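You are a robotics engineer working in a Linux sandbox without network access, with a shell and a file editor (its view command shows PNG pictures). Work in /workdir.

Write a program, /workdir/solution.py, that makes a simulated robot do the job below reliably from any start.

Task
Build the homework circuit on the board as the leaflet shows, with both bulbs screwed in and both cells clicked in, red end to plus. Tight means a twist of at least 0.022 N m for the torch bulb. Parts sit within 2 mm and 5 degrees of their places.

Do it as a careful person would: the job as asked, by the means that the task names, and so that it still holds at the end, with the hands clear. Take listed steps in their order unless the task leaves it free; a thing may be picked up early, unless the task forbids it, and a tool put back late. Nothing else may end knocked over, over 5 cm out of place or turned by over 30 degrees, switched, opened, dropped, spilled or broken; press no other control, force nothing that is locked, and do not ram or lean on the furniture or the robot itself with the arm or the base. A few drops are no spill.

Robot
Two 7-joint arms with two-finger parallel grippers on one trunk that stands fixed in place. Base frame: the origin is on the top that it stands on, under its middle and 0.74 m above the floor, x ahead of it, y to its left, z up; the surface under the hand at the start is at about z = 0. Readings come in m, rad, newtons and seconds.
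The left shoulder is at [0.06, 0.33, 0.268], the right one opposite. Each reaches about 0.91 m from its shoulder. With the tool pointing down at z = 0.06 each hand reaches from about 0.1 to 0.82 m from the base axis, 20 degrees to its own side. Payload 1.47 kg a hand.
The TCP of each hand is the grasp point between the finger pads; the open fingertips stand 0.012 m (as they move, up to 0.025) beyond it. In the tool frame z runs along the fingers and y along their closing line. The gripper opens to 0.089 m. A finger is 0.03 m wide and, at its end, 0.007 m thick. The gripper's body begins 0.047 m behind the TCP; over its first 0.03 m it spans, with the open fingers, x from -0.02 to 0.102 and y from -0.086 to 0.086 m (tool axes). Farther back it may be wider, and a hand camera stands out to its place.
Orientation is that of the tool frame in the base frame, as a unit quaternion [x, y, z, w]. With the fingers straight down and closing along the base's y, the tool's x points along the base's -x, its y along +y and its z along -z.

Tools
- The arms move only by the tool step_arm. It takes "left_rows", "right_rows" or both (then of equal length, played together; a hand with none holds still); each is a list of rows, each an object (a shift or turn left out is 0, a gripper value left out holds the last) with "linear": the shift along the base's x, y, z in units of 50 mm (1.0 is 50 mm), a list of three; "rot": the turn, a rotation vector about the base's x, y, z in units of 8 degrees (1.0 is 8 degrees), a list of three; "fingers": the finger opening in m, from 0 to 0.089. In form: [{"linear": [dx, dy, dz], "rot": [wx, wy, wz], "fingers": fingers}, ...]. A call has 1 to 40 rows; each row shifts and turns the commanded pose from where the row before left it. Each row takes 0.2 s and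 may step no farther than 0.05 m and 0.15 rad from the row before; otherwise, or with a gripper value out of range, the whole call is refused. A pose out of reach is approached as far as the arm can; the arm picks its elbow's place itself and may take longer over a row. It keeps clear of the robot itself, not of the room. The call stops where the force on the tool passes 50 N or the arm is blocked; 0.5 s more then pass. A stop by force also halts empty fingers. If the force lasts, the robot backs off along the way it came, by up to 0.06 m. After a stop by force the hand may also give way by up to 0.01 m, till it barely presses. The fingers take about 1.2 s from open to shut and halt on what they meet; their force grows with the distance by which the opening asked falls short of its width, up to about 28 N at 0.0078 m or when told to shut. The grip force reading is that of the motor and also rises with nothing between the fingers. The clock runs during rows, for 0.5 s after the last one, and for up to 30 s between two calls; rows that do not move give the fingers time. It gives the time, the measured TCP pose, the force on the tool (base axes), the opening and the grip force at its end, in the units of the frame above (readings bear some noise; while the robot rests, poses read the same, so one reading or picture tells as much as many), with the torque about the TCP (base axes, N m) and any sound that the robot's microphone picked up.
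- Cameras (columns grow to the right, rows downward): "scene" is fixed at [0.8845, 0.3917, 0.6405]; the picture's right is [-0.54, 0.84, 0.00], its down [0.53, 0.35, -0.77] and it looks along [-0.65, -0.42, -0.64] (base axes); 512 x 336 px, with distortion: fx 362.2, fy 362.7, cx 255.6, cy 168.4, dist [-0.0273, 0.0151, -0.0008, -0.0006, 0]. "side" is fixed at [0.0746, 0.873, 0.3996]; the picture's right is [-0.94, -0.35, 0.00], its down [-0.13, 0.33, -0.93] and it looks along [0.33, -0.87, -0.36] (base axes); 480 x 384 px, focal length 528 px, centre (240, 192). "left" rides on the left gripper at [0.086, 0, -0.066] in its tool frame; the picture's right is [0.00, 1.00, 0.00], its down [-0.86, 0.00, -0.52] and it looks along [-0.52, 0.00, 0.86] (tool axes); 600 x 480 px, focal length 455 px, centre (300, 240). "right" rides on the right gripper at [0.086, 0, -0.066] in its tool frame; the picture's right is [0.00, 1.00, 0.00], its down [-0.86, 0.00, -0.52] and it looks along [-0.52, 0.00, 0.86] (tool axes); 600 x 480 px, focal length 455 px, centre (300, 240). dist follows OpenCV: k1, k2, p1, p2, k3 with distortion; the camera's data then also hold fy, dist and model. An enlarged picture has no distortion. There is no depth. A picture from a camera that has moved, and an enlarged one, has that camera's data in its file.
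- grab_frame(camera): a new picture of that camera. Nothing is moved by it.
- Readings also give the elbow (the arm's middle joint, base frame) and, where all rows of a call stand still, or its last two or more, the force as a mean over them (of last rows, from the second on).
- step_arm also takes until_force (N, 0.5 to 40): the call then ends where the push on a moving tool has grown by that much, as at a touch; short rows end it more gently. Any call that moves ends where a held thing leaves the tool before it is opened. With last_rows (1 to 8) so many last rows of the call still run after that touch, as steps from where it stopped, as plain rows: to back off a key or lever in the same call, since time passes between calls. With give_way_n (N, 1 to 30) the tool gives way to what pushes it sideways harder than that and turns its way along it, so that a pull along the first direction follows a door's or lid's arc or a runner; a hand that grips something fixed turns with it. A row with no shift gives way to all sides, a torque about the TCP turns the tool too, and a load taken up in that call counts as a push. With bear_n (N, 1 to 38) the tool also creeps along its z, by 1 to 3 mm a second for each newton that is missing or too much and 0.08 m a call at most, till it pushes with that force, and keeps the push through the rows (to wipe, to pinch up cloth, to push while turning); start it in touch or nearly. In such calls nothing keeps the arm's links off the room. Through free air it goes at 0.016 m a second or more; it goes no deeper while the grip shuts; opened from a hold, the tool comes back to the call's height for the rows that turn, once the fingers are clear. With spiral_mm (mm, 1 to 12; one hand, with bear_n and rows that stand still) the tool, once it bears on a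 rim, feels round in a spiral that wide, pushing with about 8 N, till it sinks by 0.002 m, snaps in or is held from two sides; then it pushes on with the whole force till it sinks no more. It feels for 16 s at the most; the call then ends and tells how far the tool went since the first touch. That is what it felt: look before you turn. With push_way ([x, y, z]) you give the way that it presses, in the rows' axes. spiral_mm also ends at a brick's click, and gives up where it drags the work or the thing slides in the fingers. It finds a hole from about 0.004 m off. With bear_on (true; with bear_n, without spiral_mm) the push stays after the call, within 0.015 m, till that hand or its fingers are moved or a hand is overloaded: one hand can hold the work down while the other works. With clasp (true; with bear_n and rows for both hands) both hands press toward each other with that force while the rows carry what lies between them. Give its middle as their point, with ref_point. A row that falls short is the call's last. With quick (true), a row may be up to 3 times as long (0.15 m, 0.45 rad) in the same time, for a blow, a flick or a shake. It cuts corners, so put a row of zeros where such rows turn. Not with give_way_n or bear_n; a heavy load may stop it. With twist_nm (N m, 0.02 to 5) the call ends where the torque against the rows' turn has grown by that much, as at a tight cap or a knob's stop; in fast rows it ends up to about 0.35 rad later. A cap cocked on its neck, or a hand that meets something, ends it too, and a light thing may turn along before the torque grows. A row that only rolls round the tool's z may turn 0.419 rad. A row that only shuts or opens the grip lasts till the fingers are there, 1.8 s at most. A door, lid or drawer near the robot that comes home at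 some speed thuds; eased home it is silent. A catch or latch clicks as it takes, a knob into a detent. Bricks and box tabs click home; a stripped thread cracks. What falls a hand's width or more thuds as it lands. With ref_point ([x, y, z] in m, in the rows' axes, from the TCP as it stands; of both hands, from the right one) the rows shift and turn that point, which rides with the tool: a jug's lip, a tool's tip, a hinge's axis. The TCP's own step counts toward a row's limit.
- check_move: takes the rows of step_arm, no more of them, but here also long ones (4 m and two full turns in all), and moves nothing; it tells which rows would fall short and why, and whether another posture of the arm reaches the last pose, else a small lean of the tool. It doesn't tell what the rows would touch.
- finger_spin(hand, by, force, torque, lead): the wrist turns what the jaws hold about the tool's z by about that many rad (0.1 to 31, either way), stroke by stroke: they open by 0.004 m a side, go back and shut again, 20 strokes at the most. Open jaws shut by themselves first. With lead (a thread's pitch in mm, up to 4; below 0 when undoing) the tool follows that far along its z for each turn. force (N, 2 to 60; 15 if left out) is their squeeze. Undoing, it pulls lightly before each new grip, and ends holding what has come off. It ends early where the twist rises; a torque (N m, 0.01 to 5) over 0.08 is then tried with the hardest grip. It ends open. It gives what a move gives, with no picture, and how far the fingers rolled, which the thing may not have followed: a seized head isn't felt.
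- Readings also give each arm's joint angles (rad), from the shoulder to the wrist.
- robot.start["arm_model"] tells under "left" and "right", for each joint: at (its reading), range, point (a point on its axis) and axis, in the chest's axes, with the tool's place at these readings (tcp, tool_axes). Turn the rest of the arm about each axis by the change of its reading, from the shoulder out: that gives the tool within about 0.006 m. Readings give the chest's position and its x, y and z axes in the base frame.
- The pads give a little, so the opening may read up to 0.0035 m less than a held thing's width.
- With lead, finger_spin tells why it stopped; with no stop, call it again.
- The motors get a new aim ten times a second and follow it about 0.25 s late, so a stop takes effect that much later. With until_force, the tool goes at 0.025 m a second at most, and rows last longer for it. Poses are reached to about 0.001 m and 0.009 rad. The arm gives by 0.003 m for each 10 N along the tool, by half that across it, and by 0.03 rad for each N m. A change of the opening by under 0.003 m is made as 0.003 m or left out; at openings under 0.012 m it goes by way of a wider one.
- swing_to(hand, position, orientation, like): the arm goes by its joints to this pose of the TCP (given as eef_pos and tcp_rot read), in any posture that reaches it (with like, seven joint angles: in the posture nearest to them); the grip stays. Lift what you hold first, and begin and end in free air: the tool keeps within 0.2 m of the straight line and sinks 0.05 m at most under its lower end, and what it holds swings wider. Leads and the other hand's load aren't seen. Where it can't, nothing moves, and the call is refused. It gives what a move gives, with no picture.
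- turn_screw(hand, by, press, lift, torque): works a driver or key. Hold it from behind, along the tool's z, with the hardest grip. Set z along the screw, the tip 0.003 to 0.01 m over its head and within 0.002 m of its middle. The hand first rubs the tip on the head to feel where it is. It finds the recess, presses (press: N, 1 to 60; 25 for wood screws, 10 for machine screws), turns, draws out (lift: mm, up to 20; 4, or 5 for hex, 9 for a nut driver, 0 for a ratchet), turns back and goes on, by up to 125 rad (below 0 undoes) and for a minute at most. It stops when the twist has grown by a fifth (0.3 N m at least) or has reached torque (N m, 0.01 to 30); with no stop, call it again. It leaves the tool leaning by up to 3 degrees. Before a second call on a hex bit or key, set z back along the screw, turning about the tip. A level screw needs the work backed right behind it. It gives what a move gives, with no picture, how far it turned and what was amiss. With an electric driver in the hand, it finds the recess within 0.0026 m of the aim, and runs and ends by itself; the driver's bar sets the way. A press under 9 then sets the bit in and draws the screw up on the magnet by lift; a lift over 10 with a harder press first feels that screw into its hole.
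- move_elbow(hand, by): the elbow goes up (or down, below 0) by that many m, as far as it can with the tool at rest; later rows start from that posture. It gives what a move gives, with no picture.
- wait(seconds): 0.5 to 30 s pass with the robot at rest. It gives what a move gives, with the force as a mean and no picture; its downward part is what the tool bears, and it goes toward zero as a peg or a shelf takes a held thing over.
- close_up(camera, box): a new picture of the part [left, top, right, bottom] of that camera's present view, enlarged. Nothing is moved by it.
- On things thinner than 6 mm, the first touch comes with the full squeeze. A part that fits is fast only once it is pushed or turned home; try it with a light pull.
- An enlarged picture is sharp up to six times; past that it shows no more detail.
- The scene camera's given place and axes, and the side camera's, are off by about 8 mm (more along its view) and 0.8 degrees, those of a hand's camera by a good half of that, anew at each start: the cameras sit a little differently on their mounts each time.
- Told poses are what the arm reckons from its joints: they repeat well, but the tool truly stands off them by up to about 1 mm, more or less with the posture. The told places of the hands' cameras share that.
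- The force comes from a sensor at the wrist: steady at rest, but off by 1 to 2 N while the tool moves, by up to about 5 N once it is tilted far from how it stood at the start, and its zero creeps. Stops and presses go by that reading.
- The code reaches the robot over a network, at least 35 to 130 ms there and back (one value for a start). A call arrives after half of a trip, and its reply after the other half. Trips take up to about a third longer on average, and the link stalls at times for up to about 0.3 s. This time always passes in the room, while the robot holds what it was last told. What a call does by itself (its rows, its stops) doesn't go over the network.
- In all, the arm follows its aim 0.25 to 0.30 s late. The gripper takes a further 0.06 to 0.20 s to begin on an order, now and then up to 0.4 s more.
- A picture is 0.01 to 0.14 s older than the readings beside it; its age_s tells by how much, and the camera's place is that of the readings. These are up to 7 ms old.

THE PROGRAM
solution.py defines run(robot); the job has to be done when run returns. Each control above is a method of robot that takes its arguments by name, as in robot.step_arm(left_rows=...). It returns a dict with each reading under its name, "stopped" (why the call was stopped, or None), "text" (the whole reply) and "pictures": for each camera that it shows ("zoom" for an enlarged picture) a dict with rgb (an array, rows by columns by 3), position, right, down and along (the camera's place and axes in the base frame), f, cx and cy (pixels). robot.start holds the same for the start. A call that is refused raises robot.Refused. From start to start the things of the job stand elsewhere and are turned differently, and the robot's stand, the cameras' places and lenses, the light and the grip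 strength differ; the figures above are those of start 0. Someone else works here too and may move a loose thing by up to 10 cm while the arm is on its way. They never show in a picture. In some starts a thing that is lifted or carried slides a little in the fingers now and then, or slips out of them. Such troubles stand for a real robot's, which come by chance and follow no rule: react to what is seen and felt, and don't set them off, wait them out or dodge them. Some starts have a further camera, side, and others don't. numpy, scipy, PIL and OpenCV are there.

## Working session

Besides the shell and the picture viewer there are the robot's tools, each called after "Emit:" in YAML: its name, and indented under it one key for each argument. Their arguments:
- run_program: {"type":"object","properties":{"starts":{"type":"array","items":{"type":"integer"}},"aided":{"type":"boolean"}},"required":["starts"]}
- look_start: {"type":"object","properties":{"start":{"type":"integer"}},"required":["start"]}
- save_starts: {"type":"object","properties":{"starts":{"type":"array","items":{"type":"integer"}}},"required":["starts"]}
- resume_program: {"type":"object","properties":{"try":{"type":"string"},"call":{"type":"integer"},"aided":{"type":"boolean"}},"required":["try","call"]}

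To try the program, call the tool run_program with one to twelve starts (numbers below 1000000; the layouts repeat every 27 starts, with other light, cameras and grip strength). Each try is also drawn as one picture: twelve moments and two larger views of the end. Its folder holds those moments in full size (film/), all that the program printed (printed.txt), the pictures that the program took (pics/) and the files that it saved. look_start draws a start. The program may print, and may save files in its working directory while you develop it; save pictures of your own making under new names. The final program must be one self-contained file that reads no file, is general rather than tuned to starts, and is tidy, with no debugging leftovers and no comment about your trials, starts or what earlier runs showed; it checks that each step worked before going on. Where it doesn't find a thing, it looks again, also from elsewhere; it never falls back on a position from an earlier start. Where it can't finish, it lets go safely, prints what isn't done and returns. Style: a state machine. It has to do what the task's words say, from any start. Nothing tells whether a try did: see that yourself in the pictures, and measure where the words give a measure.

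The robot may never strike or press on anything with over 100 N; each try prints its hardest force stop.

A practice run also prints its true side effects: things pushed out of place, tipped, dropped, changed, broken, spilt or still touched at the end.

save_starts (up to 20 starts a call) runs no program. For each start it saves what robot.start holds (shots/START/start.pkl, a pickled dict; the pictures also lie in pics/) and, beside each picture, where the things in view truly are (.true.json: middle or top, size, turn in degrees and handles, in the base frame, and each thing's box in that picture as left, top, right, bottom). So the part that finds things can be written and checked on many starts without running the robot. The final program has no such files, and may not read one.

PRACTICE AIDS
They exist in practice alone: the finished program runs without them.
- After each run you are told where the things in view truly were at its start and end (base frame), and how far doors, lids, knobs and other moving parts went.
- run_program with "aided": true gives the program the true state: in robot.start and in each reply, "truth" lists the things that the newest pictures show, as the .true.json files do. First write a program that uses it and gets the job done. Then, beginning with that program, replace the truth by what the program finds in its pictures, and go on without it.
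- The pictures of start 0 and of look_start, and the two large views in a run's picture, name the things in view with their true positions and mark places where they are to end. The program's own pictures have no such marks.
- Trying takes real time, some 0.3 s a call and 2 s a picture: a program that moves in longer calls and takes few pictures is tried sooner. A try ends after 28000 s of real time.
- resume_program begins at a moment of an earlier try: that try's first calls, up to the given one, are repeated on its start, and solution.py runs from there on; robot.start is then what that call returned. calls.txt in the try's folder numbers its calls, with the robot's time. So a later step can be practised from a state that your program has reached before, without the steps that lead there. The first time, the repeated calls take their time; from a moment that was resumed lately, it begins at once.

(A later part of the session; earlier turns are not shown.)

```bash
cd /workdir && cat src/f_find.py src/g_room.py
```

```text
# ---------------------------------------------------------------------------------------------------------------------
# Finding the parts
# ---------------------------------------------------------------------------------------------------------------------

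# For each colour, the hues in degrees and the saturations at which it begins, is full, stays full and ends.
COLOURS = {
    "red": ((-35, -20, 9, 16), (0.35, 0.55, 1, 2)),
    "wood": ((8, 15, 30, 35), (0.3, 0.42, 0.84, 0.95)),
    "brass": ((22, 28, 40, 44), (0.35, 0.55, 1, 2)),
    "yellow": ((37, 42, 70, 85), (0.25, 0.45, 1, 2)),
    "green": ((70, 95, 160, 180), (0.2, 0.4, 1, 2)),
    "blue": ((185, 200, 245, 270), (0.2, 0.4, 1, 2)),
    "pale": ((-62, -61, 301, 302), (-1, 0, 0.35, 0.58)),
}

# How far a fit may move a part along and about its own axes.
LYING_SPREAD = np.array([0.01, 0.01, 0.01, 0.01, 0.1, 0.3])
TUMBLED_SPREAD = np.array([0.005] * 3 + [0.2] * 3)

# Points (x, y) on a block's long faces: plain ones, and those of its holes and of the fitting on its top.
PLAIN_SPOTS = [(-0.023, 0), (0.023, 0), *itertools.product((-0.011, 0.011), (-0.0055, 0.0055))]
MARK_SPOTS = [(-0.017, 0), (0.017, 0), (-0.004, 0), (0.004, 0)]
FACE_MARKS = {0: (1, 1, 1, 1), 90: (0, 0, 0, 0), 180: (1, 1, 0, 0), 270: (0, 0, 0, 0)}


def likeness(colours, name):
    """How much balanced colours are of the named one, from 0 to 1."""
    hue, saturation, value = cv2.split(cv2.cvtColor(colours, cv2.COLOR_RGB2HSV))
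    hues, saturations = COLOURS[name]
    return (np.interp((hue + 60) % 360 - 60, hues, (0, 1, 1, 0))
            * np.interp(saturation * value / (value + 6), saturations, (0, 1, 1, 0)))


def outline(solid, view, pose):
    """Points on a solid's outline in a view, with the outline's direction there."""
    pixels = view.project(apply(pose, solid.points))
    hull = cv2.convexHull(pixels.astype(np.float32), returnPoints=False)[:, 0]
    ahead = np.roll(hull, -1)
    lengths = np.linalg.norm(pixels[ahead] - pixels[hull], axis=1) + 1e-9
    count = int(np.linalg.norm(solid.box.half) / 0.0005) + 4
    marks = (np.arange(count) + 0.5) / count * lengths.sum()
    side = np.searchsorted(lengths.cumsum(), marks)
    sides = (solid.points[ahead] - solid.points[hull])[side]
    points = solid.points[ahead][side] - sides * ((lengths.cumsum()[side] - marks) / lengths[side])[:, None]
    return points, unit(sides), np.ptp(pixels, axis=0).max()


def fit_part(kind, views, pose, spread, reaches, hiders=()):
    def seek(view, pose, reach):
        found = []
        for solid in SOLIDS[kind]:
            def out_of_colour(profile):
                like = likeness(profile, solid.colour)
                step = np.linalg.norm(slope(profile), axis=-1) * 60 / (profile.max((1, 2))[:, None] + 40)
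                return step * np.roll(like, 4, 1) * (1 - (0.7 if solid.colour == "pale" else 0.95) * np.roll(like, -4, 1))

            points, tangents, size = outline(solid, view, pose)
            if size > 14 or kind in ROUND or not found:
                others = [other.box.moved(pose) for other in SOLIDS[kind] if other is not solid]
                found.append(seek_edges(view, pose, points, tangents, solid.box.pose[None, :3, 3], reach, out_of_colour,
                                        [*others, *hiders]))
        return Edges(view, *(np.concatenate([getattr(edges, name) for edges in found])
                             for name in ("points", "normals", "lines")), sum(edges.sought for edges in found))

    return settle(seek, views, pose, spread, reaches)


def masks(view, colour):
    """Where a colour shows. What is pale comes in two: bright like a bulb's glass, and grey like its thread."""
    mask = likeness(view.colours(), colour) > 0.5
    if colour != "pale":
        return [mask]
    value = view.rgb.max(-1) * mask
    brightest = np.maximum(cv2.dilate(value, np.ones((25, 25))), 100)
    return [value > 0.75 * brightest, (value > 0.25 * brightest) & (value < 0.75 * brightest)]


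def patches(view, colour, height, known):
    """The level poses of the patches of a colour that have about the size of a part or of a bulb's piece."""
    least, most = (60, 500) if colour == "pale" else (130, 2600)
    for mask in masks(view, colour):
        mask = cv2.morphologyEx((mask & ~silhouettes(view, known, 0.001)).astype(np.uint8), cv2.MORPH_OPEN,
                                np.ones((3, 3)))
        mask = cv2.morphologyEx(mask, cv2.MORPH_CLOSE, np.ones((3, 3)))
        for contour in cv2.findContours(mask, cv2.RETR_LIST, cv2.CHAIN_APPROX_SIMPLE)[0]:
            if cv2.contourArea(contour, oriented=True) > -40:
                continue
            hull = view.on_level(cv2.convexHull(contour)[:, 0], height)[:, :2] * 1000
            moments = cv2.moments(hull.astype(np.float32))
            if least < moments["m00"] < most and np.ptp(hull, axis=0).max() < 1.7 * np.sqrt(most):
                yaw = 0.5 * np.arctan2(2 * moments["mu11"], moments["mu20"] - moments["mu02"])
                yield shift(*np.array([moments["m10"], moments["m01"]]) / moments["m00"] / 1000) @ turn(z=yaw)


def filled(kind, view, pose, hiders=()):
    """How far a part's body shows its colours where it is thought to be, from 0 to 1."""
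    shares, values = [], []
    for solid in SOLIDS[kind][:2 if kind in ROUND else 1]:
        middle = solid.box.pose[:3, 3]
        rim = outline(solid, view, pose)[0]
        points = apply(pose, np.concatenate([middle + share * (rim - middle) for share in (0.45, 0.75)]))
        for box in [*view.fingers(), *hiders, *(other.box.moved(pose) for other in SOLIDS[kind] if other is not solid)]:
            points = points[~box.hides(points, view.eye)]
        colours = view.at(view.project(points)) * view.camera.gains
        if len(colours) > 5:
            shares.append(likeness(colours[None], solid.colour).mean() / (0.85 if kind == "bulb" else 0.65))
            values.append(np.median(colours))
    if kind == "bulb" and len(values) == 2 and abs(pose[2, 0]) < 0.5:
        shares.append(np.interp(values[1] / (values[0] + 1), (0.85, 0.95), (1, 0)))
    return min(1.0, min(shares, default=0))


def sureness(kind, fit, hiders=()):
    """For each view of a fit, how well the part's outline and its colour show there."""
    return fit.shares() * [filled(kind, edges.view, fit.pose, hiders) for edges in fit.edges]


def level_spread(pose, aside=0.01, up=0.0001, tilt=0.001):
    """The spread for a fit that may move and turn a part on the level, but hardly lift or tilt it."""
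    upright = np.arange(3) == abs(pose[2, :3]).argmax()
    return np.append(np.where(upright, up, aside), np.where(upright, 0.3, tilt))


def fit_lying(kind, views, patch, hiders):
    """The fit of a part that lies the right way up at a patch of its first colour in the first view, or None."""
    if kind == "bulb":
        places = [turn(z=way) @ shift(back) for way in np.arange(0, 360, 30) * DEG for back in (0, -0.0145)]
    else:
        places = [turn(z=way) @ shift(0.007) for way in (0, np.pi)] if kind == "cell" else [np.eye(4)]
    guesses = [patch @ place @ LYINGS[kind][0] for place in places]
    shown = np.array([filled(kind, views[0], guess, hiders) for guess in guesses])
    fits = [fit_part(kind, views[:1], guesses[index], level_spread(patch), (0.008, 0.004, 0.0015), hiders)
            for index in (-shown).argsort()[:4] if shown[index] > max(0.3, shown.max() - 0.4)]
    best = max(fits, key=lambda fit: sureness(kind, fit, hiders)[0], default=None)
    if best is None or sureness(kind, best, hiders)[0] < 0.5:
        return None
    return fit_part(kind, views, best.pose, LYING_SPREAD, (0.006, 0.004, 0.002, 0.002), hiders)


def marked(fit, hiders):
    """How well the marks on a block's faces agree with the way up of its fit, from 0 to 1."""
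    agreed = total = 1e-3
    for (roll, marks), edges in itertools.product(FACE_MARKS.items(), fit.edges):
        view, face = edges.view, fit.pose @ turn(x=roll * DEG) @ shift(z=BLOCK_HALF[1 if roll % 180 else 2])
        points = apply(face, np.insert(MARK_SPOTS + PLAIN_SPOTS, 2, 0, axis=1))
        weights = np.full(len(points), max(view.pixels(unit(view.eye - face[:3, 3]) @ face[:3, 2], face) - 250, 0))
        for box in [*view.fingers(), *hiders]:
            weights[box.hides(points, view.eye)] = 0
        colours = view.at(view.project(points))
        if len(colours) == len(points) and weights[4:].astype(bool).sum() > 2:
            plain = np.median(colours[4:][weights[4:] > 0], axis=0)
            contrast = np.linalg.norm(colours[:4] - plain, axis=1) / (np.linalg.norm(plain) + 5)
            agreed += weights[:4] @ (1 - abs(np.interp(contrast, (0.1, 0.4), (0, 1)) - marks))
            total += weights[:4].sum()
    return agreed / total


def fit_rolled(kind, views, pose, hiders):
    """The fit of a part whose length lies about as in this pose, but whose way up is not known."""
    reaches = (0.004, 0.002, 0.001)
    if kind in ROUND:
        return fit_part(kind, views, pose, TUMBLED_SPREAD * (1, 1, 1, 0.01, 1, 1), reaches, hiders)
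    fits = [fit_part(kind, views, pose @ turn(x=roll * DEG), TUMBLED_SPREAD, reaches, hiders) for roll in (0, 30, 60)]
    pose = max(fits, key=lambda fit: fit.share).pose
    fits = [fit_part(kind, views, pose @ turn(x=roll * DEG), TUMBLED_SPREAD, reaches[1:], hiders) for roll in FACE_MARKS]
    return max(fits, key=lambda fit: fit.share + 3 * marked(fit, hiders))


def fit_tumbled(kind, views, patch, hiders):
    """The fit of a part that lies anyhow at a patch of its first colour in the first view, or None.

    Guesses at its middle and direction are bred till it lies within its colours in all the views.
    """
    solids, dice = SOLIDS[kind][:2 if kind in ROUND else 1], np.random.default_rng(0)
    cores = [[(x, *(solid.box.half[1:].min() - 0.0015) * np.array([np.cos(a), np.sin(a)]))
              for x in solid.box.pose[0, 3] + np.linspace(-1, 1, 5) * (solid.box.half[0] - 0.0015)
              for a in np.arange(0, 360, 60) * DEG] for solid in solids]
    maps = []
    for view, (solid, core) in itertools.product(views, zip(solids, cores)):
        closing = np.ones((int(view.pixels(0.008, patch)) + 1,) * 2)
        like = cv2.morphologyEx(likeness(view.colours(), solid.colour), cv2.MORPH_CLOSE, closing)
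        like[silhouettes(view, [*view.fingers(), *hiders], 0.001)] = 0.5
        maps.append((view, cv2.blur(like, closing[::2, ::2].shape), core))

    def poses(guesses):
        along = unit(guesses[:, 3:])
        across = unit(np.cross((0, 1e-6, 1), along))
        found = np.tile(np.eye(4), (len(guesses), 1, 1))
        found[:, :3] = np.stack([along, across, np.cross(along, across), guesses[:, :3]], -1)
        return found

    spot = views[0].project(patch[:3, 3] + (0, 0, 0.008))
    guesses = np.hstack([views[0].on_level(spot, dice.uniform(0.007, 0.04, (600, 1))), unit(dice.normal(size=(600, 3)))])
    for stir in np.geomspace(1, 0.1, 8):
        guesses = guesses + stir * dice.normal(size=guesses.shape) * np.repeat((0.005, 0.25), 3)
        scores = np.mean([ndimage.map_coordinates(like, view.project(apply(poses(guesses), core)).T[::-1], order=0,
                                                  cval=0.5).mean(0) for view, like, core in maps], axis=0)
        guesses = guesses[np.repeat((-scores).argsort()[:40], 15)]
    return fit_rolled(kind, views, poses(guesses[:1])[0], hiders) if scores.max() > 0.6 else None


def seen_part(kind, fit, hiders):
    """How surely the views show a fitted part (0 unless two of them do), and that part."""
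    part, best = Part(kind, fit.pose), np.sort(np.append(sureness(kind, fit, hiders), (0, 0)))[::-1][:3]
    if part.lies_flat():
        part.pose = part.flattened()
    return best[1] * (0.003 < fit.pose[2, 3] < 0.06), best.mean(), part


def find_parts(kind, count, views, known, level, fit_at, least):
    """So many parts of a kind that are not known yet and that two views show at least so surely; the surest first."""
    def taken(place, parts):
        return any(box.distance(place) < 0.003 for part in parts for box in part.boxes())

    found, certain, boxes = [], [], [box for part in known for box in part.boxes()]
    for view, patch in ((view, patch) for view in views
                        for patch in patches(view, SOLIDS[kind][0].colour, level + 0.008, boxes)):
        if len(certain) == count:
            break
        middle = patch[:3, 3] + (0, 0, level + 0.008)
        others = [other for other in views if other is not view and other.shows(other.project(middle), 15)]
        hiders = [box for box in boxes if box.distance(middle) < 0.07]
        fit = not taken(middle, certain) and fit_at(kind, [view, *others], shift(z=level) @ patch, hiders)
        if fit:
            second, mean, part = seen_part(kind, fit, hiders)
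            if second > least and not taken(part.pose[:3, 3], [*known, *certain]):
                found.append((mean, part))
                certain += [part] * int(mean > 0.9)
    parts = []
    for _, part in sorted(found, key=lambda item: -item[0]):
        if not taken(part.pose[:3, 3], parts):
            parts.append(part)
    return parts[:count]


# ---------------------------------------------------------------------------------------------------------------------
# What the arms must keep clear of
# ---------------------------------------------------------------------------------------------------------------------

CLUTTER_TOP = 0.3
UNDER_SHOULDER = 0.18
CELL_SIZE = 0.004
LAYER = 0.006
WOODWORK_TOP = 0.035
BASE_COLUMN = (0.063, 0.27)
BASE_GUARD = (np.array([0.018, 0, 0.057]), np.array([-0.0115, 0, 0.25]), 0.071)
LINK_MARGIN = 0.014
SELF_MARGIN = 0.025
TRUNK_COLUMNS = ((0.065, 0.115), (0.025, 2.0))


def column_distance(points, place, radius, top):
    beside, above = np.linalg.norm(points[..., :2] - place, axis=-1) - radius, points[..., 2] - top
    return np.hypot(np.maximum(beside, 0), np.maximum(above, 0)) + np.minimum(np.maximum(beside, above), 0)


def capsule_distance(points, start, end, radius):
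    share = np.clip((points - start) @ (end - start) / ((end - start) @ (end - start)), 0, 1)
    return np.linalg.norm(points - start - share[..., None] * (end - start), axis=-1) - radius


def woodwork(view):
    """Which pixels show wood, and which of them show a lighter wood than the table's."""
    colours = cv2.GaussianBlur(view.colours(), None, 1.0)
    hue, saturation, value = cv2.split(cv2.cvtColor(colours, cv2.COLOR_RGB2HSV))
    wood = likeness(colours, "wood") > 0.5
    if wood.sum() < 1000:
        return wood, wood
    around = cv2.blur(value * wood, (151, 151)) / (cv2.blur(wood.astype(np.float32), (151, 151)) + 1e-3)
    saturation = saturation * value / (value + 6)
    richer, brighter = saturation - np.median(saturation[wood]), value / np.median(value[wood])
    wood &= (richer > -0.17) & ((richer < 0.06) | (brighter < 1.35))
    return wood, wood & (brighter > 1.25) & (value > 1.15 * around)


class Room:
    """The things on the table: the board and the parts as boxes, all else as heights on a grid.

    Only one arm is busy at a time; the other one keeps to its resting place.
    """

    def __init__(self):
        self.arms, self.parts, self.busy = [], [], None
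        self.board = self.origin = self.places = self.heights = self.to_wood = self.field = None

    def expect(self, board):
        """Takes the table around the board to be full of things, except under the arms' shoulders."""
        self.board = board
        self.origin = np.array([-0.2, board[1, 3] - 0.8])
        self.places = self.origin + np.moveaxis(np.mgrid[:275, :400], 0, -1) * CELL_SIZE
        self.heights = np.full(self.places.shape[:2], CLUTTER_TOP)
        self.to_wood = np.ones(self.heights.shape)
        near_board = abs(self.places[..., 1] - board[1, 3]) < 0.6
        for arm in self.arms:
            offset = self.places - arm.chain.shoulder[:2]
            self.heights[(np.linalg.norm(offset, axis=-1) < 0.2) & (near_board | (offset[..., 0] < 0.1))] = UNDER_SHOULDER
        self.measure()

    def columns(self):
        return ([(arm.chain.shoulder[:2], *BASE_COLUMN) for arm in self.arms]
                + [(np.zeros(2), *size) for size in TRUNK_COLUMNS])

    def board_boxes(self):
        plate = Box.between((*-BOARD_HALF, -BOARD_TOP), (*BOARD_HALF, 0))
        return [box.moved(self.board) for box in (plate, *CRADLE_BOXES)]

    def carve(self, views):
        """Lowers the heights wherever a view looks through to the bare table, the board or a part."""
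        shape = self.heights.shape
        levels = np.arange(0.003, CLUTTER_TOP, LAYER)
        free, blocked = np.zeros((2, len(levels), *shape), np.uint8)
        bright, plain = np.zeros((2, *shape))
        known = self.board_boxes() + [box for part in self.parts for box in part.boxes()]
        for view in views:
            hidden = silhouettes(view, view.fingers(), 0.003)
            wood, lighter = woodwork(view)
            bare = cv2.erode((wood | silhouettes(view, known, 0.005)).astype(np.uint8), np.ones((5, 5))) * ~hidden
            verdict = np.dstack([bare, (bare == 0) & ~hidden]).astype(np.uint8) * 255
            for index, level in enumerate(levels):
                flat = view.plan(verdict, self.origin, CELL_SIZE, shape, level) > 128
                free[index] += flat[..., 0]
                blocked[index] += flat[..., 1]
            bright += view.plan((lighter & ~hidden).astype(np.float32), self.origin, CELL_SIZE, shape, 0.008)
            plain += view.plan((wood & ~lighter & ~hidden).astype(np.float32), self.origin, CELL_SIZE, shape, 0.008)
        standing = np.logical_and.accumulate(free == 0)
        reach = ndimage.maximum_filter(standing, (5, 13, 13))
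        solid = standing | ((free == 0) & (blocked >= 3) & reach)
        heights = (solid * (levels + LAYER / 2)[:, None, None].astype(np.float32)).max(0)
        for place, radius, _ in self.columns():
            heights[np.linalg.norm(self.places - place, axis=-1) < max(radius + 0.025, 0.05)] = 0
        self.heights = np.minimum(self.heights, heights)
        wooden = ndimage.binary_fill_holes(ndimage.binary_closing((bright > plain) | (heights > 0.03), iterations=3))
        self.to_wood = ndimage.distance_transform_edt(~ndimage.binary_opening(wooden, iterations=3)) * CELL_SIZE
        self.measure()

    def measure(self):
        """Tabulates the distance from the heights."""
        levels = np.arange(0, CLUTTER_TOP + 0.1, LAYER)
        squares = np.full((len(levels), *self.heights.shape), 1.0, np.float32)
        for index, level in enumerate(levels[levels < self.heights.max()]):
            beside = cv2.distanceTransform((self.heights <= level + 1e-4).astype(np.uint8), cv2.DIST_L2, 5)
            beside = (np.clip(beside, 0.5, 100) - 0.5) * CELL_SIZE
            above = np.maximum(levels[index:] - level - LAYER, 0).astype(np.float32)
            np.minimum(squares[index:], beside ** 2 + above[:, None, None] ** 2, out=squares[index:])
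        self.field = np.sqrt(squares)

    def cells(self, points):
        return np.moveaxis((points[..., :2] - self.origin) / CELL_SIZE, -1, 0)

    def wood_distance(self, points):
        """How far points are, seen from above, from the low wooden things that the heights leave out."""
        return ndimage.map_coordinates(self.to_wood, self.cells(points), order=1, mode="nearest")

    def clearance(self, centres, radii, ignore=()):
        """How far each ball keeps from the table and from the things on it."""
        levels = centres[..., 2]
        room = ndimage.map_coordinates(self.field, [levels / LAYER, *self.cells(centres)], order=1, mode="nearest")
        room = np.minimum(room, levels)
        low = levels - radii < 0.09
        points = centres[low]
        if len(points):
            near = np.hypot(self.wood_distance(points), np.maximum(points[:, 2] - WOODWORK_TOP, 0))
            near[np.broadcast_to(radii, low.shape)[low] < 0.015] = 1.0
            span = Box.between(points.min(0), points.max(0))
            parts = [part for part in self.parts if part not in ignore and span.distance(part.pose[:3, 3]) < 0.1]
            for box in self.board_boxes() + [box for part in parts for box in part.boxes()]:
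                near = np.minimum(near, box.distance(points))
            on_board = apply(inverse(self.board), points)
            among = on_board[:, 2] < 0.025
            near[among] = np.minimum(near[among], column_distance(on_board[among, None], PINS, *PIN_SIZE).min(1))
            room[low] = np.minimum(room[low], near)
        return room - radii

    def fixed_clearance(self, centres, radii):
        """How far each ball keeps from the arms' bases and from the trunk."""
        return np.min([column_distance(centres, *column) for column in self.columns()], axis=0) - radii

    def guard_clearance(self, tools, gap):
        """By how much the robot's own guard lets the hand take these poses."""
        balls = guard_balls(gap)
        return np.min([capsule_distance(apply(tools, balls[:, :3]) - arm.chain.shoulder * (1, 1, 0), *BASE_GUARD)
                       - balls[:, 3] for arm in self.arms], axis=(0, -1))

    def arm_clearance(self, arm, postures, gap, ignore):
        centres, radii = arm.chain.balls(postures, np.vstack([hand_balls(gap), arm.load]))
        fixed = self.fixed_clearance(centres, radii + LINK_MARGIN * (radii > 0.04))[:, UPPER_ARM.stop:]
        room = np.min([self.clearance(centres, radii, ignore).min(1), fixed.min(1),
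                       self.guard_clearance(arm.chain.tool_pose(postures), gap)], axis=0)
        pairs = [(centres[:, LOWER_ARM], radii[LOWER_ARM], centres[:, UPPER_ARM], radii[UPPER_ARM])]
        pairs += [(centres, radii, *other.chain.balls(other.rest[None], hand_balls(other.gap)[::3]))
                  for other in self.arms if other is not arm]
        for a, a_radii, b, b_radii in pairs:
            squares = (a * a).sum(-1)[..., None] + (b * b).sum(-1)[:, None] - 2 * a @ np.swapaxes(b, 1, 2)
            room = np.minimum(room, (np.sqrt(np.maximum(squares, 0)) - a_radii[:, None] - b_radii).min((1, 2))
                              - SELF_MARGIN)
        return room
```

```bash
cd /workdir && cat src/h_arm.py src/i_plan.py
```

```text
# ---------------------------------------------------------------------------------------------------------------------
# Moving an arm
# ---------------------------------------------------------------------------------------------------------------------

ROW_SHIFT = 0.05
ROW_TURN = 8 * DEG
JOINT_EFFORT = np.array([1.0, 1.0, 0.8, 0.8, 0.5, 0.5, 0.3])
ROUTE_ROOM = 0.02
AMONG_PARTS = 0.08
NO_LOAD = np.zeros((0, 4))


class Trouble(Exception):
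    """A step did not work."""


class NoRoute(Trouble):
    """An arm cannot be sent where it is wanted."""


class Arm:
    def __init__(self, robot, hand, room):
        self.robot, self.hand, self.room = robot, hand, room
        self.chain = Chain(robot.start, hand)
        self.camera = Camera()
        self.reply = robot.start
        self.aim = self.tool
        self.load = NO_LOAD
        self.rest = self.posture
        self.dice = np.random.default_rng(0)
        room.arms.append(self)

    def reading(self, name):
        return np.array(self.reply[f"{self.hand}_{name}"])

    @property
    def tool(self):
        return frame(self.reading("eef_pos"), Rotation.from_quat(self.reading("tcp_rot")).as_matrix())

    @property
    def posture(self):
        return self.reading("joint angles")

    @property
    def gap(self):
        return float(self.reading("finger_gap"))

    def call(self, control, **arguments):
        try:
            self.reply = getattr(self.robot, control)(**arguments)
        except self.robot.Refused as refusal:
            raise NoRoute(f"{control} was refused: {refusal}") from refusal
        return self.reply["stopped"]

    def step(self, rows, **options):
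        return self.call("step_arm", **{f"{self.hand}_rows": rows}, **options)

    def rows(self, tools):
        return [{"linear": list((b - a)[:3, 3] / ROW_SHIFT), "rot": list(rotation_vector(b @ inverse(a)) / ROW_TURN)}
                for a, b in zip([self.aim, *tools], tools)]

    def follow(self, tools, **options):
        """Moves the tool through these poses, and tells whether it got to the last."""
        stopped = self.step(self.rows(tools) + [{}], **options)
        arrived = not stopped and close_to(self.tool, tools[-1], 0.004, 3 * DEG)
        self.aim = tools[-1] if arrived else self.tool
        return arrived

    def line(self, goal, stride=0.015, **options):
        way, spin = (goal - self.aim)[:3, 3], rotation_vector(goal @ inverse(self.aim))
        count = int(np.clip(np.ceil(max(np.linalg.norm(way) / stride, np.linalg.norm(spin) / 0.1)), 1, 36))
        shares = np.linspace(0, 1, count + 1)[1:]
        return self.follow([shift(*share * way) @ self.aim @ turn(*share * spin @ self.aim[:3, :3]) for share in shares],
                           **options)

    def back_off(self, way):
        return self.line(shift(*way) @ self.aim, stride=0.01)

    def lift(self, height):
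        return self.back_off((0, 0, height))

    def rise(self):
        """Goes straight up if the fingers are down among the parts."""
        if self.tool[2, 3] < AMONG_PARTS:
            self.lift(AMONG_PARTS + 0.005 - self.tool[2, 3])

    def lower(self, goal, force, stride=0.004):
        """Moves gently toward the goal till it is there or the push has grown by this force."""
        return self.line(goal, stride, until_force=force)

    def set_fingers(self, gap):
        self.step([{"fingers": float(gap)}])
        self.step([{}] * 2)

    def look(self):
        """A view taken once the arm has come to rest."""
        for _ in range(6):
            before = self.posture
            self.call("wait", seconds=0.5)
            if abs(self.posture - before).max() < 0.01:
                break
        return View(self.robot.grab_frame(camera=self.hand)["pictures"][self.hand], self.camera, self.gap)

    def clearance(self, postures, gap=None, ignore=()):
        """By how much the arm and its load keep clear of everything in each posture."""
        return self.room.arm_clearance(self, postures, self.gap if gap is None else gap, ignore)

    def best_posture(self, tool, gap=None, room=0.0, ignore=()):
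        """The easiest clear posture for a tool pose and its cost, or None."""
        postures = self.chain.postures(tool)
        costs = self.chain.strain(postures) + 0.15 * np.linalg.norm((postures - self.posture) * JOINT_EFFORT, axis=1)
        order = costs.argsort()[:40:2]
        clear = order[self.clearance(postures[order], gap, ignore) >= room] if len(order) else order
        return (postures[clear[0]], costs[clear[0]]) if len(clear) else None

    def waypoints(self, start, goal):
        """Postures by way of which the arm may go: its ends lifted, and others strewn between them."""
        lifts = np.array([shift(z=0.04 * step) for step in range(1, 9)])
        ends = np.vstack([start, goal] + [self.chain.along(posture, lifts @ self.chain.tool_pose(posture))[1:]
                                          for posture in (start, goal)])
        a, b = ends[self.dice.integers(len(ends), size=(2, 160))]
        strewn = a + (b - a) * self.dice.random((160, 1)) + self.dice.normal(size=(160, 7)) * np.geomspace(
            0.1, 0.7, 160)[:, None]
        strewn = np.clip(strewn, self.chain.low + 0.15, self.chain.high - 0.15)
        return np.vstack([ends, strewn[self.clearance(strewn) >= ROUTE_ROOM]])

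    def route(self, goal):
        """Postures joined by clear straight stretches that lead to the goal posture, the lower the better."""
        nodes = np.array([self.posture, goal])
        ends = self.chain.tool_pose(nodes)[:, :3, 3]
        slack = np.minimum(self.clearance(nodes), 0) - 0.001

        def is_clear(a, b):
            postures = np.linspace(a, b, 3 + int(np.linalg.norm((b - a) * JOINT_EFFORT) / 0.025))
            away = np.linalg.norm(self.chain.tool_pose(postures)[:, None, :3, 3] - ends, axis=-1)
            return (self.clearance(postures) >= np.minimum((slack + 0.15 * away).min(1), ROUTE_ROOM)).all()

        if is_clear(*nodes):
            return nodes
        nodes = self.waypoints(*nodes)
        tools = self.chain.tool_pose(nodes)
        toll = 0.1 + 2 * tools[:, 2, 3] * (len(self.load) > 0) + 0.5 * (1 + tools[:, 2, 2])
        costs = np.linalg.norm((nodes[:, None] - nodes) * JOINT_EFFORT, axis=-1) + toll[:, None] + toll
        checked = {}
        for _ in range(600):
            before = dijkstra(costs, indices=0, return_predecessors=True)[1]
            if before[1] < 0:
                break
            path = [1]
            while path[0] != 0:
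                path.insert(0, before[path[0]])
            for leg in zip(path, path[1:]):
                checked[leg] = checked.get(leg) or is_clear(*nodes[list(leg)])
                if not checked[leg]:
                    costs[leg] = costs[leg[::-1]] = np.inf
                    break
            else:
                return nodes[path]
        raise NoRoute("there is no clear way for the arm")

    def hop(self, posture):
        """Goes to a posture close by, by the joints or else by rows, and tells whether the arm has taken it."""
        tool = self.chain.tool_pose(posture)
        try:
            stopped = self.call("swing_to", hand=self.hand, position=list(tool[:3, 3]), like=list(posture),
                                orientation=list(Rotation.from_matrix(tool[:3, :3]).as_quat()))
            self.aim = self.tool if stopped else tool
        except NoRoute:
            tools = self.chain.tool_pose(np.linspace(self.posture, posture, 31)[1:])
            if "every row is in reach" not in self.robot.check_move(**{f"{self.hand}_rows": self.rows(tools)})["text"]:
                raise
            stopped = not self.follow(tools)
        if stopped:
            raise Trouble(f"the {self.hand} arm did not get to where it was sent: {self.reply['stopped']}")
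        return abs(self.posture - posture).max() < 0.2

    def travel(self, goal):
        """Goes to a posture in hops so short that the arm keeps to a checked route."""
        for _ in range(3):
            nodes = self.route(goal)
            if self.room.busy not in (None, self):
                self.room.busy.park()
            self.room.busy = self
            hops = [posture for a, b in zip(nodes, nodes[1:])
                    for posture in np.linspace(a, b, 2 + int(np.linalg.norm((b - a) * JOINT_EFFORT) / 0.7))[1:]]
            if all(map(self.hop, hops)) or close_to(self.aim, self.chain.tool_pose(goal), 0.001, DEG):
                return
        raise NoRoute(f"the {self.hand} arm does not keep to its route")

    def go_to_best(self, choices, room=ROUTE_ROOM):
        """Goes to the best that it can reach of these (tool pose, penalty), and tells whether there was one."""
        ranked = []
        for tool, penalty in choices:
            if len(ranked) < 3 or penalty < ranked[2][0]:
                found = self.best_posture(tool, room=room)
                ranked = sorted(ranked + [(found[1] + penalty, found[0])] if found else ranked, key=lambda item: item[0])
        for _, posture in ranked[:3]:
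            try:
                self.travel(posture)
                return True
            except NoRoute:
                continue
        return False

    def find_rest(self):
        """Goes up, and out to the arm's own side as far as there is room, and makes that its resting place."""
        side, stand = np.sign(self.chain.shoulder[1]), shift(*self.chain.shoulder[:2])
        choices = [(stand @ turn(z=side * out * DEG) @ shift(0.38, 0, 0.4) @ turn(z=np.pi) @ TOOL_DOWN, (80 - out) / 100)
                   for out in range(80, -21, -20)]
        if not self.go_to_best(choices):
            raise Trouble(f"the {self.hand} arm finds no way to a resting place")
        self.rest, self.room.busy = self.posture, None

    def park(self):
        if self.room.busy is self:
            self.travel(self.rest)
            self.rest, self.room.busy = self.posture, None

    def aim_camera(self, eyes, target, rolls=np.arange(0, 360, 30) * DEG):
        """Takes the camera to the best of these (place, penalty) from which it can look at the target."""
        choices = []
        for (eye, penalty), roll in itertools.product(eyes, rolls):
            along = unit(target - eye)
            right = unit(np.cross(along, (np.cos(roll), np.sin(roll), 0)))
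            tool = frame(eye, np.stack([right, np.cross(along, right), along], 1)) @ inverse(CAMERA_MOUNT)
            choices.append((tool, penalty + 1 + tool[2, 2]))
        return self.go_to_best(sorted(choices, key=lambda choice: choice[1]))


# ---------------------------------------------------------------------------------------------------------------------
# Choosing how to move a part
# ---------------------------------------------------------------------------------------------------------------------

HOVER = 0.055
FINGER_ROOM = 0.0045
EASY = 4.0
TIGHT = 0.0008


@dataclass(frozen=True)
class Grip:
    """A way to take a lying part: the hand's yaw against it and its lean, in degrees, and how far it is off the middle.

    At a yaw of 0 or 180 the pads meet the part's sides, at 90 or 270 its ends; other yaws serve in narrow places.
    A shallow grip keeps the fingertips above the rack's pegs or the board's pins.
    """
    yaw: int
    lean: int = 0
    offset: float = 0.0
    shallow: bool = False
    room: float = FINGER_ROOM

    @property
    def askew(self):
        return self.yaw % 90 != 0

    def footprint(self, part):
        slope = 0 if part.kind == "bulb" else -np.arcsin(part.pose[2, 0])
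        return shift(*part.pose[:3, 3]) @ turn(z=heading(part.pose)) @ turn(y=slope) @ turn(z=self.yaw * DEG)

    def span(self, part):
        """From where to where the part reaches along the fingers' closing line."""
        across = apply(inverse(self.footprint(part)) @ part.pose, BODIES[part.kind])[:, 1]
        return np.array([across.min(), across.max()])

    def width(self, part):
        return np.ptp(self.span(part))

    def least_width(self, part):
        """The part's width once it has settled between the pads."""
        return (Grip(0) if self.askew else self).width(part)

    def opening(self, part):
        return self.width(part) + 2 * self.room

    def tool(self, part):
        """The tool pose that puts the pads on the part, with the fingertips just clear of what it lies on."""
        lean = self.lean * DEG
        depth = 0.0062 if self.lean else 0.0042
        if self.shallow:
            depth = -0.0007 if part.kind in ROUND else -0.0035
        pad_x = -0.0107 * np.clip(self.lean / 35, -1, 1)
        pad_z = fingertip(self.width(part)) - (depth - (0.0155 - abs(pad_x)) * abs(np.sin(lean))) / np.cos(lean)
        return (self.footprint(part) @ shift(self.offset, self.span(part).mean()) @ turn(y=lean) @ TOOL_DOWN
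                @ shift(-pad_x, 0, -pad_z))

    def covers(self, part):
        """Whether the pads reach far enough over the part to hold it."""
        if self.shallow or (self.yaw % 180 == 0 and part.kind != "bulb"):
            return True
        x, _, z = (inverse(self.tool(part)) @ part.pose)[:3, 3]
        return min(0.0155 - abs(x), fingertip(self.width(part)) - z) > (0.002 if part.kind in ROUND else -0.003)

    def cost(self):
        return 0.5 * (self.yaw % 180 != 0) + self.shallow + 60 * abs(self.offset) + 0.025 * abs(self.lean)

    def fits_slot(self, part):
        """Whether a part taken this way can go straight to its place."""
        if self.yaw % 180 or self.shallow:
            return False
        if part.kind == "bulb":
            return self.lean >= 50
        if part.kind == "cell":
            return self.lean == 0 and abs(self.offset) < 0.008
        return part.pose[2, 2] > 0.9 and abs(self.offset) < 0.008


def combine(yaws, leans, offsets=(0.0,), **options):
    return [Grip(*choice, **options) for choice in itertools.product(yaws, leans, offsets)]


def tight_grips(part, yaws):
    """Grips for narrow places."""
    offsets = (0.0, 0.004, -0.004, 0.007, -0.007, 0.011, -0.011)
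    found = combine(yaws, (0, 12, -12, 24, -24, 36, -36, 50, -50), offsets, room=0.0028)
    found += combine([yaw for yaw in yaws if yaw % 90 == 0], (0,), offsets, room=0.0028, shallow=True)
    return [grip for grip in found if grip.covers(part) and not (grip.shallow and grip.yaw % 180 and part.kind == "bulb")]


def square_grips(part):
    sides, ends, leans = (0, 180), (90, 270), (0, 15, -15, 30, -30)
    if part.kind == "bulb":
        found = combine(sides, leans) + combine(sides, (0,), (0.009, -0.009)) + combine((180,), (55, 50, 60))
    else:
        found = combine(sides, leans, (0.0, 0.006, -0.006, 0.014, -0.014))
    found += combine(ends, leans) + combine(ends, (0,), (0.006, -0.006, 0.011, -0.011))
    if lies_raised(part):
        found += combine(sides, (0,), (0.0, 0.007, -0.007), shallow=True)
    return sorted(found, key=Grip.cost)


@dataclass
class Stance:
    """A clear tool pose, the straight way up from it, and the posture at the top of that way."""
    tool: np.ndarray
    way: np.ndarray
    hover: np.ndarray
    cost: float


@dataclass
class Move:
    """A part's way to its slot, or to a free spot on the table if there is no slot."""
    arm: Arm
    part: Part
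    grip: Grip
    pick: Stance
    goal: np.ndarray
    place: Stance
    slot: Slot = None

    @property
    def cost(self):
        return self.pick.cost + self.place.cost + min(self.grip.cost(), 1.0)


def pick_total(pick):
    _, grip, stance = pick
    return stance.cost + grip.cost()


class Planner:
    def __init__(self, room):
        self.room = room
        self.failures = []

    @contextmanager
    def attempt(self, tool):
        """Counts a tool pose as failed, so that other ones are preferred, unless the block runs to its end."""
        self.failures.append(tool)
        yield
        self.failures.pop()

    def hand_cost(self, tool, gap, ignore):
        """What it costs to have the hand at a pose: nothing in the open, and None where it would touch."""
        balls = hand_balls(gap)
        centres, radii = apply(tool, balls[:, :3]), balls[:, 3]
        room = np.minimum(self.room.clearance(centres, radii, ignore), self.room.fixed_clearance(centres, radii))
        body = radii > 0.015
        if min(room.min(), self.room.guard_clearance(tool, gap)) < TIGHT or room[body].min() < 0.004:
            return None
        failed = sum(3 * close_to(tool, failure, 0.005, 12 * DEG) + close_to(tool, failure, 0.025, 25 * DEG)
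                     for failure in self.failures)
        return 100 * max(0.025 - room[body].min(), 0) + 400 * max(0.003 - room.min(), 0) + failed

    def pick_cost(self, part, grip):
        """What a grip risks beyond the hand's cost, above all by fingertips that may come down on low woodwork."""
        balls = hand_balls(grip.opening(part))
        tips = apply(grip.tool(part), balls[balls[:, 3] < 0.005, :3])
        near = np.interp(self.room.wood_distance(tips), (0, 0.01), (1, 0)) * (tips[:, 2] < 0.022)
        return 2 * grip.askew + (0 if grip.shallow and lies_raised(part) else 3 * near.max() + 10 * near.mean())

    def stance(self, arm, tool, gap, ignore, may_slant=False):
        cost = self.hand_cost(tool, gap, ignore)
        found = cost is not None and arm.best_posture(tool, gap, TIGHT, ignore)
        if not found:
            return None
        for slant in (0, 1) if may_slant else (0,):
            way = HOVER * np.append(-slant * tool[:2, 2], 1)
            postures = arm.chain.along(found[0], [shift(*share * way) @ tool for share in (0.25, 0.5, 0.75, 1)])
            if len(postures) == 5 and arm.clearance(postures, gap, ignore).min() >= TIGHT:
                swivel = np.linalg.norm(postures[-1] - postures[0])
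                return Stance(tool, way, postures[-1], cost + arm.chain.strain(postures).max() + swivel + 0.3 * slant)
        return None

    def picks(self, part, grips):
        for grip, arm in itertools.product(grips, self.room.arms):
            stance = self.stance(arm, grip.tool(part), grip.opening(part), (part,), may_slant=True)
            if stance:
                stance.cost += self.pick_cost(part, grip)
                yield arm, grip, stance

    def seats(self, slot):
        """The poses in which a part fills a slot."""
        seat = self.room.board @ slot.pose
        if slot.kind == "bulb":
            return [seat @ turn(x=roll) for roll in np.arange(0, 360, 20) * DEG]
        return [seat] if slot.kind == "cell" else [seat, seat @ turn(z=np.pi)]

    def placing(self, arm, part, hold, gap, slot):
        """The best (seat, stance) for putting a held part into a slot, or None."""
        stances = [(seat, self.stance(arm, shift(z=slot.entry) @ seat @ inverse(hold), gap, (part,)))
                   for seat in self.seats(slot)]
        return min((item for item in stances if item[1]), key=lambda item: item[1].cost, default=None)

    def direct(self, part, slot, placings=None):
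        """The best move that takes a part straight to its slot, or None."""
        best, placings = None, {} if placings is None else placings
        for arm, grip, pick in self.picks(part, [grip for grip in square_grips(part) if grip.fits_slot(part)]):
            if best and best.cost < min(grip.cost(), 1.0) + 0.7:
                break
            if (arm, grip) not in placings:
                hold = inverse(pick.tool) @ part.pose
                placings[arm, grip] = self.placing(arm, part, hold, grip.opening(part), slot)
            if placings[arm, grip]:
                move = Move(arm, part, grip, pick, *placings[arm, grip], slot)
                best = move if best is None or move.cost < best.cost else best
        return best

    def free_spots(self, part):
        """Roomy places on the table, those on the part's way to the board first."""
        middle = self.room.board[:3, 3]
        spots = np.array([(x, middle[1] + y, 0.012) for x in np.arange(0.1, 0.5, 0.02) for y in np.arange(-0.44, 0.45, 0.02)])
        ring = [spots + (0.03 * np.cos(a), 0.03 * np.sin(a), 0.003) for a in np.arange(0, 360, 30) * DEG]
        room = self.room.clearance(np.stack([spots + (0, 0, 0.003), *ring], 1), 0.0, (part,)).min(1)
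        body = self.room.fixed_clearance(spots + (0, 0, 0.08), 0.0)
        spots = spots[(room > 0.012) & (body > 0.08) & (self.room.wood_distance(spots) > 0.04)]
        costs = np.linalg.norm(spots - middle, axis=1) + 0.4 * np.linalg.norm(spots - part.pose[:3, 3], axis=1)
        chosen = []
        for spot in spots[costs.argsort()]:
            if all(np.linalg.norm(spot - other) > 0.05 for other in chosen):
                chosen.append(spot)
        return chosen[:16]

    def by_way_of_table(self, part, slot, picks, ways):
        """The best move that lays a part where it can be taken to its slot more easily, and what both will cost."""
        best, placings = (None, np.inf), {}
        for spot, lying in itertools.product(self.free_spots(part) if picks else (), ways):
            for yaw in np.arange(0, 360, 30) * DEG:
                laid = Part(part.kind, shift(*spot[:2]) @ turn(z=yaw) @ lying)
                moves = [Move(arm, part, grip, pick, laid.pose, place) for arm, grip, pick in picks
                         for place in [self.stance(arm, laid.pose @ inverse(part.pose) @ pick.tool,
                                                   grip.opening(part), (part,))] if place]
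                move = min(moves, key=lambda move: move.cost, default=None)
                if move is None or move.cost > best[1]:
                    continue
                onward = self.direct(laid, slot, placings) if lying[2, 2] > 0.7 else move
                if onward and move.cost + onward.cost < best[1]:
                    best = (move, move.cost + onward.cost)
            if best[0] and best[1] < best[0].pick.cost + EASY:
                break
        return best

    def easiest_picks(self, part, grips):
        """Each arm's best picks with these grips."""
        costs = [self.hand_cost(grip.tool(part), grip.opening(part), (part,)) for grip in grips]
        rated = sorted(((cost + self.pick_cost(part, grip) + grip.cost(), grip)
                        for cost, grip in zip(costs, grips) if cost is not None), key=lambda item: item[0])
        picks = sorted(itertools.islice(self.picks(part, [grip for _, grip in rated]), 40), key=pick_total)
        return [pick for arm in self.room.arms for pick in [pick for pick in picks if pick[0] is arm][:3]]

    def relocation(self, part, slot):
        """The best (move, cost) by way of the table. A tipped block is rolled on the way, if there is room for it."""
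        ways = lyings(part.kind)
        if part.kind in ROUND or part.pose[2, 2] > 0.7:
            picks = self.easiest_picks(part, [grip for grip in square_grips(part) if abs(grip.lean) <= 30])
            if min(map(pick_total, picks), default=np.inf) > EASY:
                picks += self.easiest_picks(part, tight_grips(part, range(0, 360, 15)))
            return self.by_way_of_table(part, slot, picks, ways[:1])
        picks = self.easiest_picks(part, combine((90, 270), (45, -45)))
        rolled = self.by_way_of_table(part, slot, picks, ways[1:3] if part.pose[2, 2] < -0.7 else ways[:1])
        if rolled[0] and rolled[0].cost < 2 * EASY:
            return rolled
        picks = self.easiest_picks(part, tight_grips(part, (90, 270)))
        return min(rolled, self.by_way_of_table(part, slot, picks, [lying_of(part)]), key=lambda item: item[1])

    def from_above(self, place, gap, yaws, part):
        """The best (arm, stance) that has the fingertips at a place on a part, pointing down, or None."""
        tools = [shift(*place) @ shift(z=fingertip(gap)) @ turn(z=yaw) @ TOOL_DOWN for yaw in yaws]
        found = [(arm, self.stance(arm, tool, gap, (part,))) for arm in self.room.arms for tool in tools]
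        return min((item for item in found if item[1]), default=None,
                   key=lambda item: item[1].cost + (item[0] is not self.room.busy))

    def plan(self, parts, slot):
        """The next move toward filling a slot with one of these parts, or None."""
        moves = [move for move in (self.direct(part, slot) for part in parts) if move]
        best = min(moves, key=lambda move: move.cost, default=None)
        if best and best.cost < EASY:
            return best
        for part in parts:
            detour, cost = self.relocation(part, slot)
            if detour and (best is None or cost + 1.0 < best.cost):
                return detour
        return best
```

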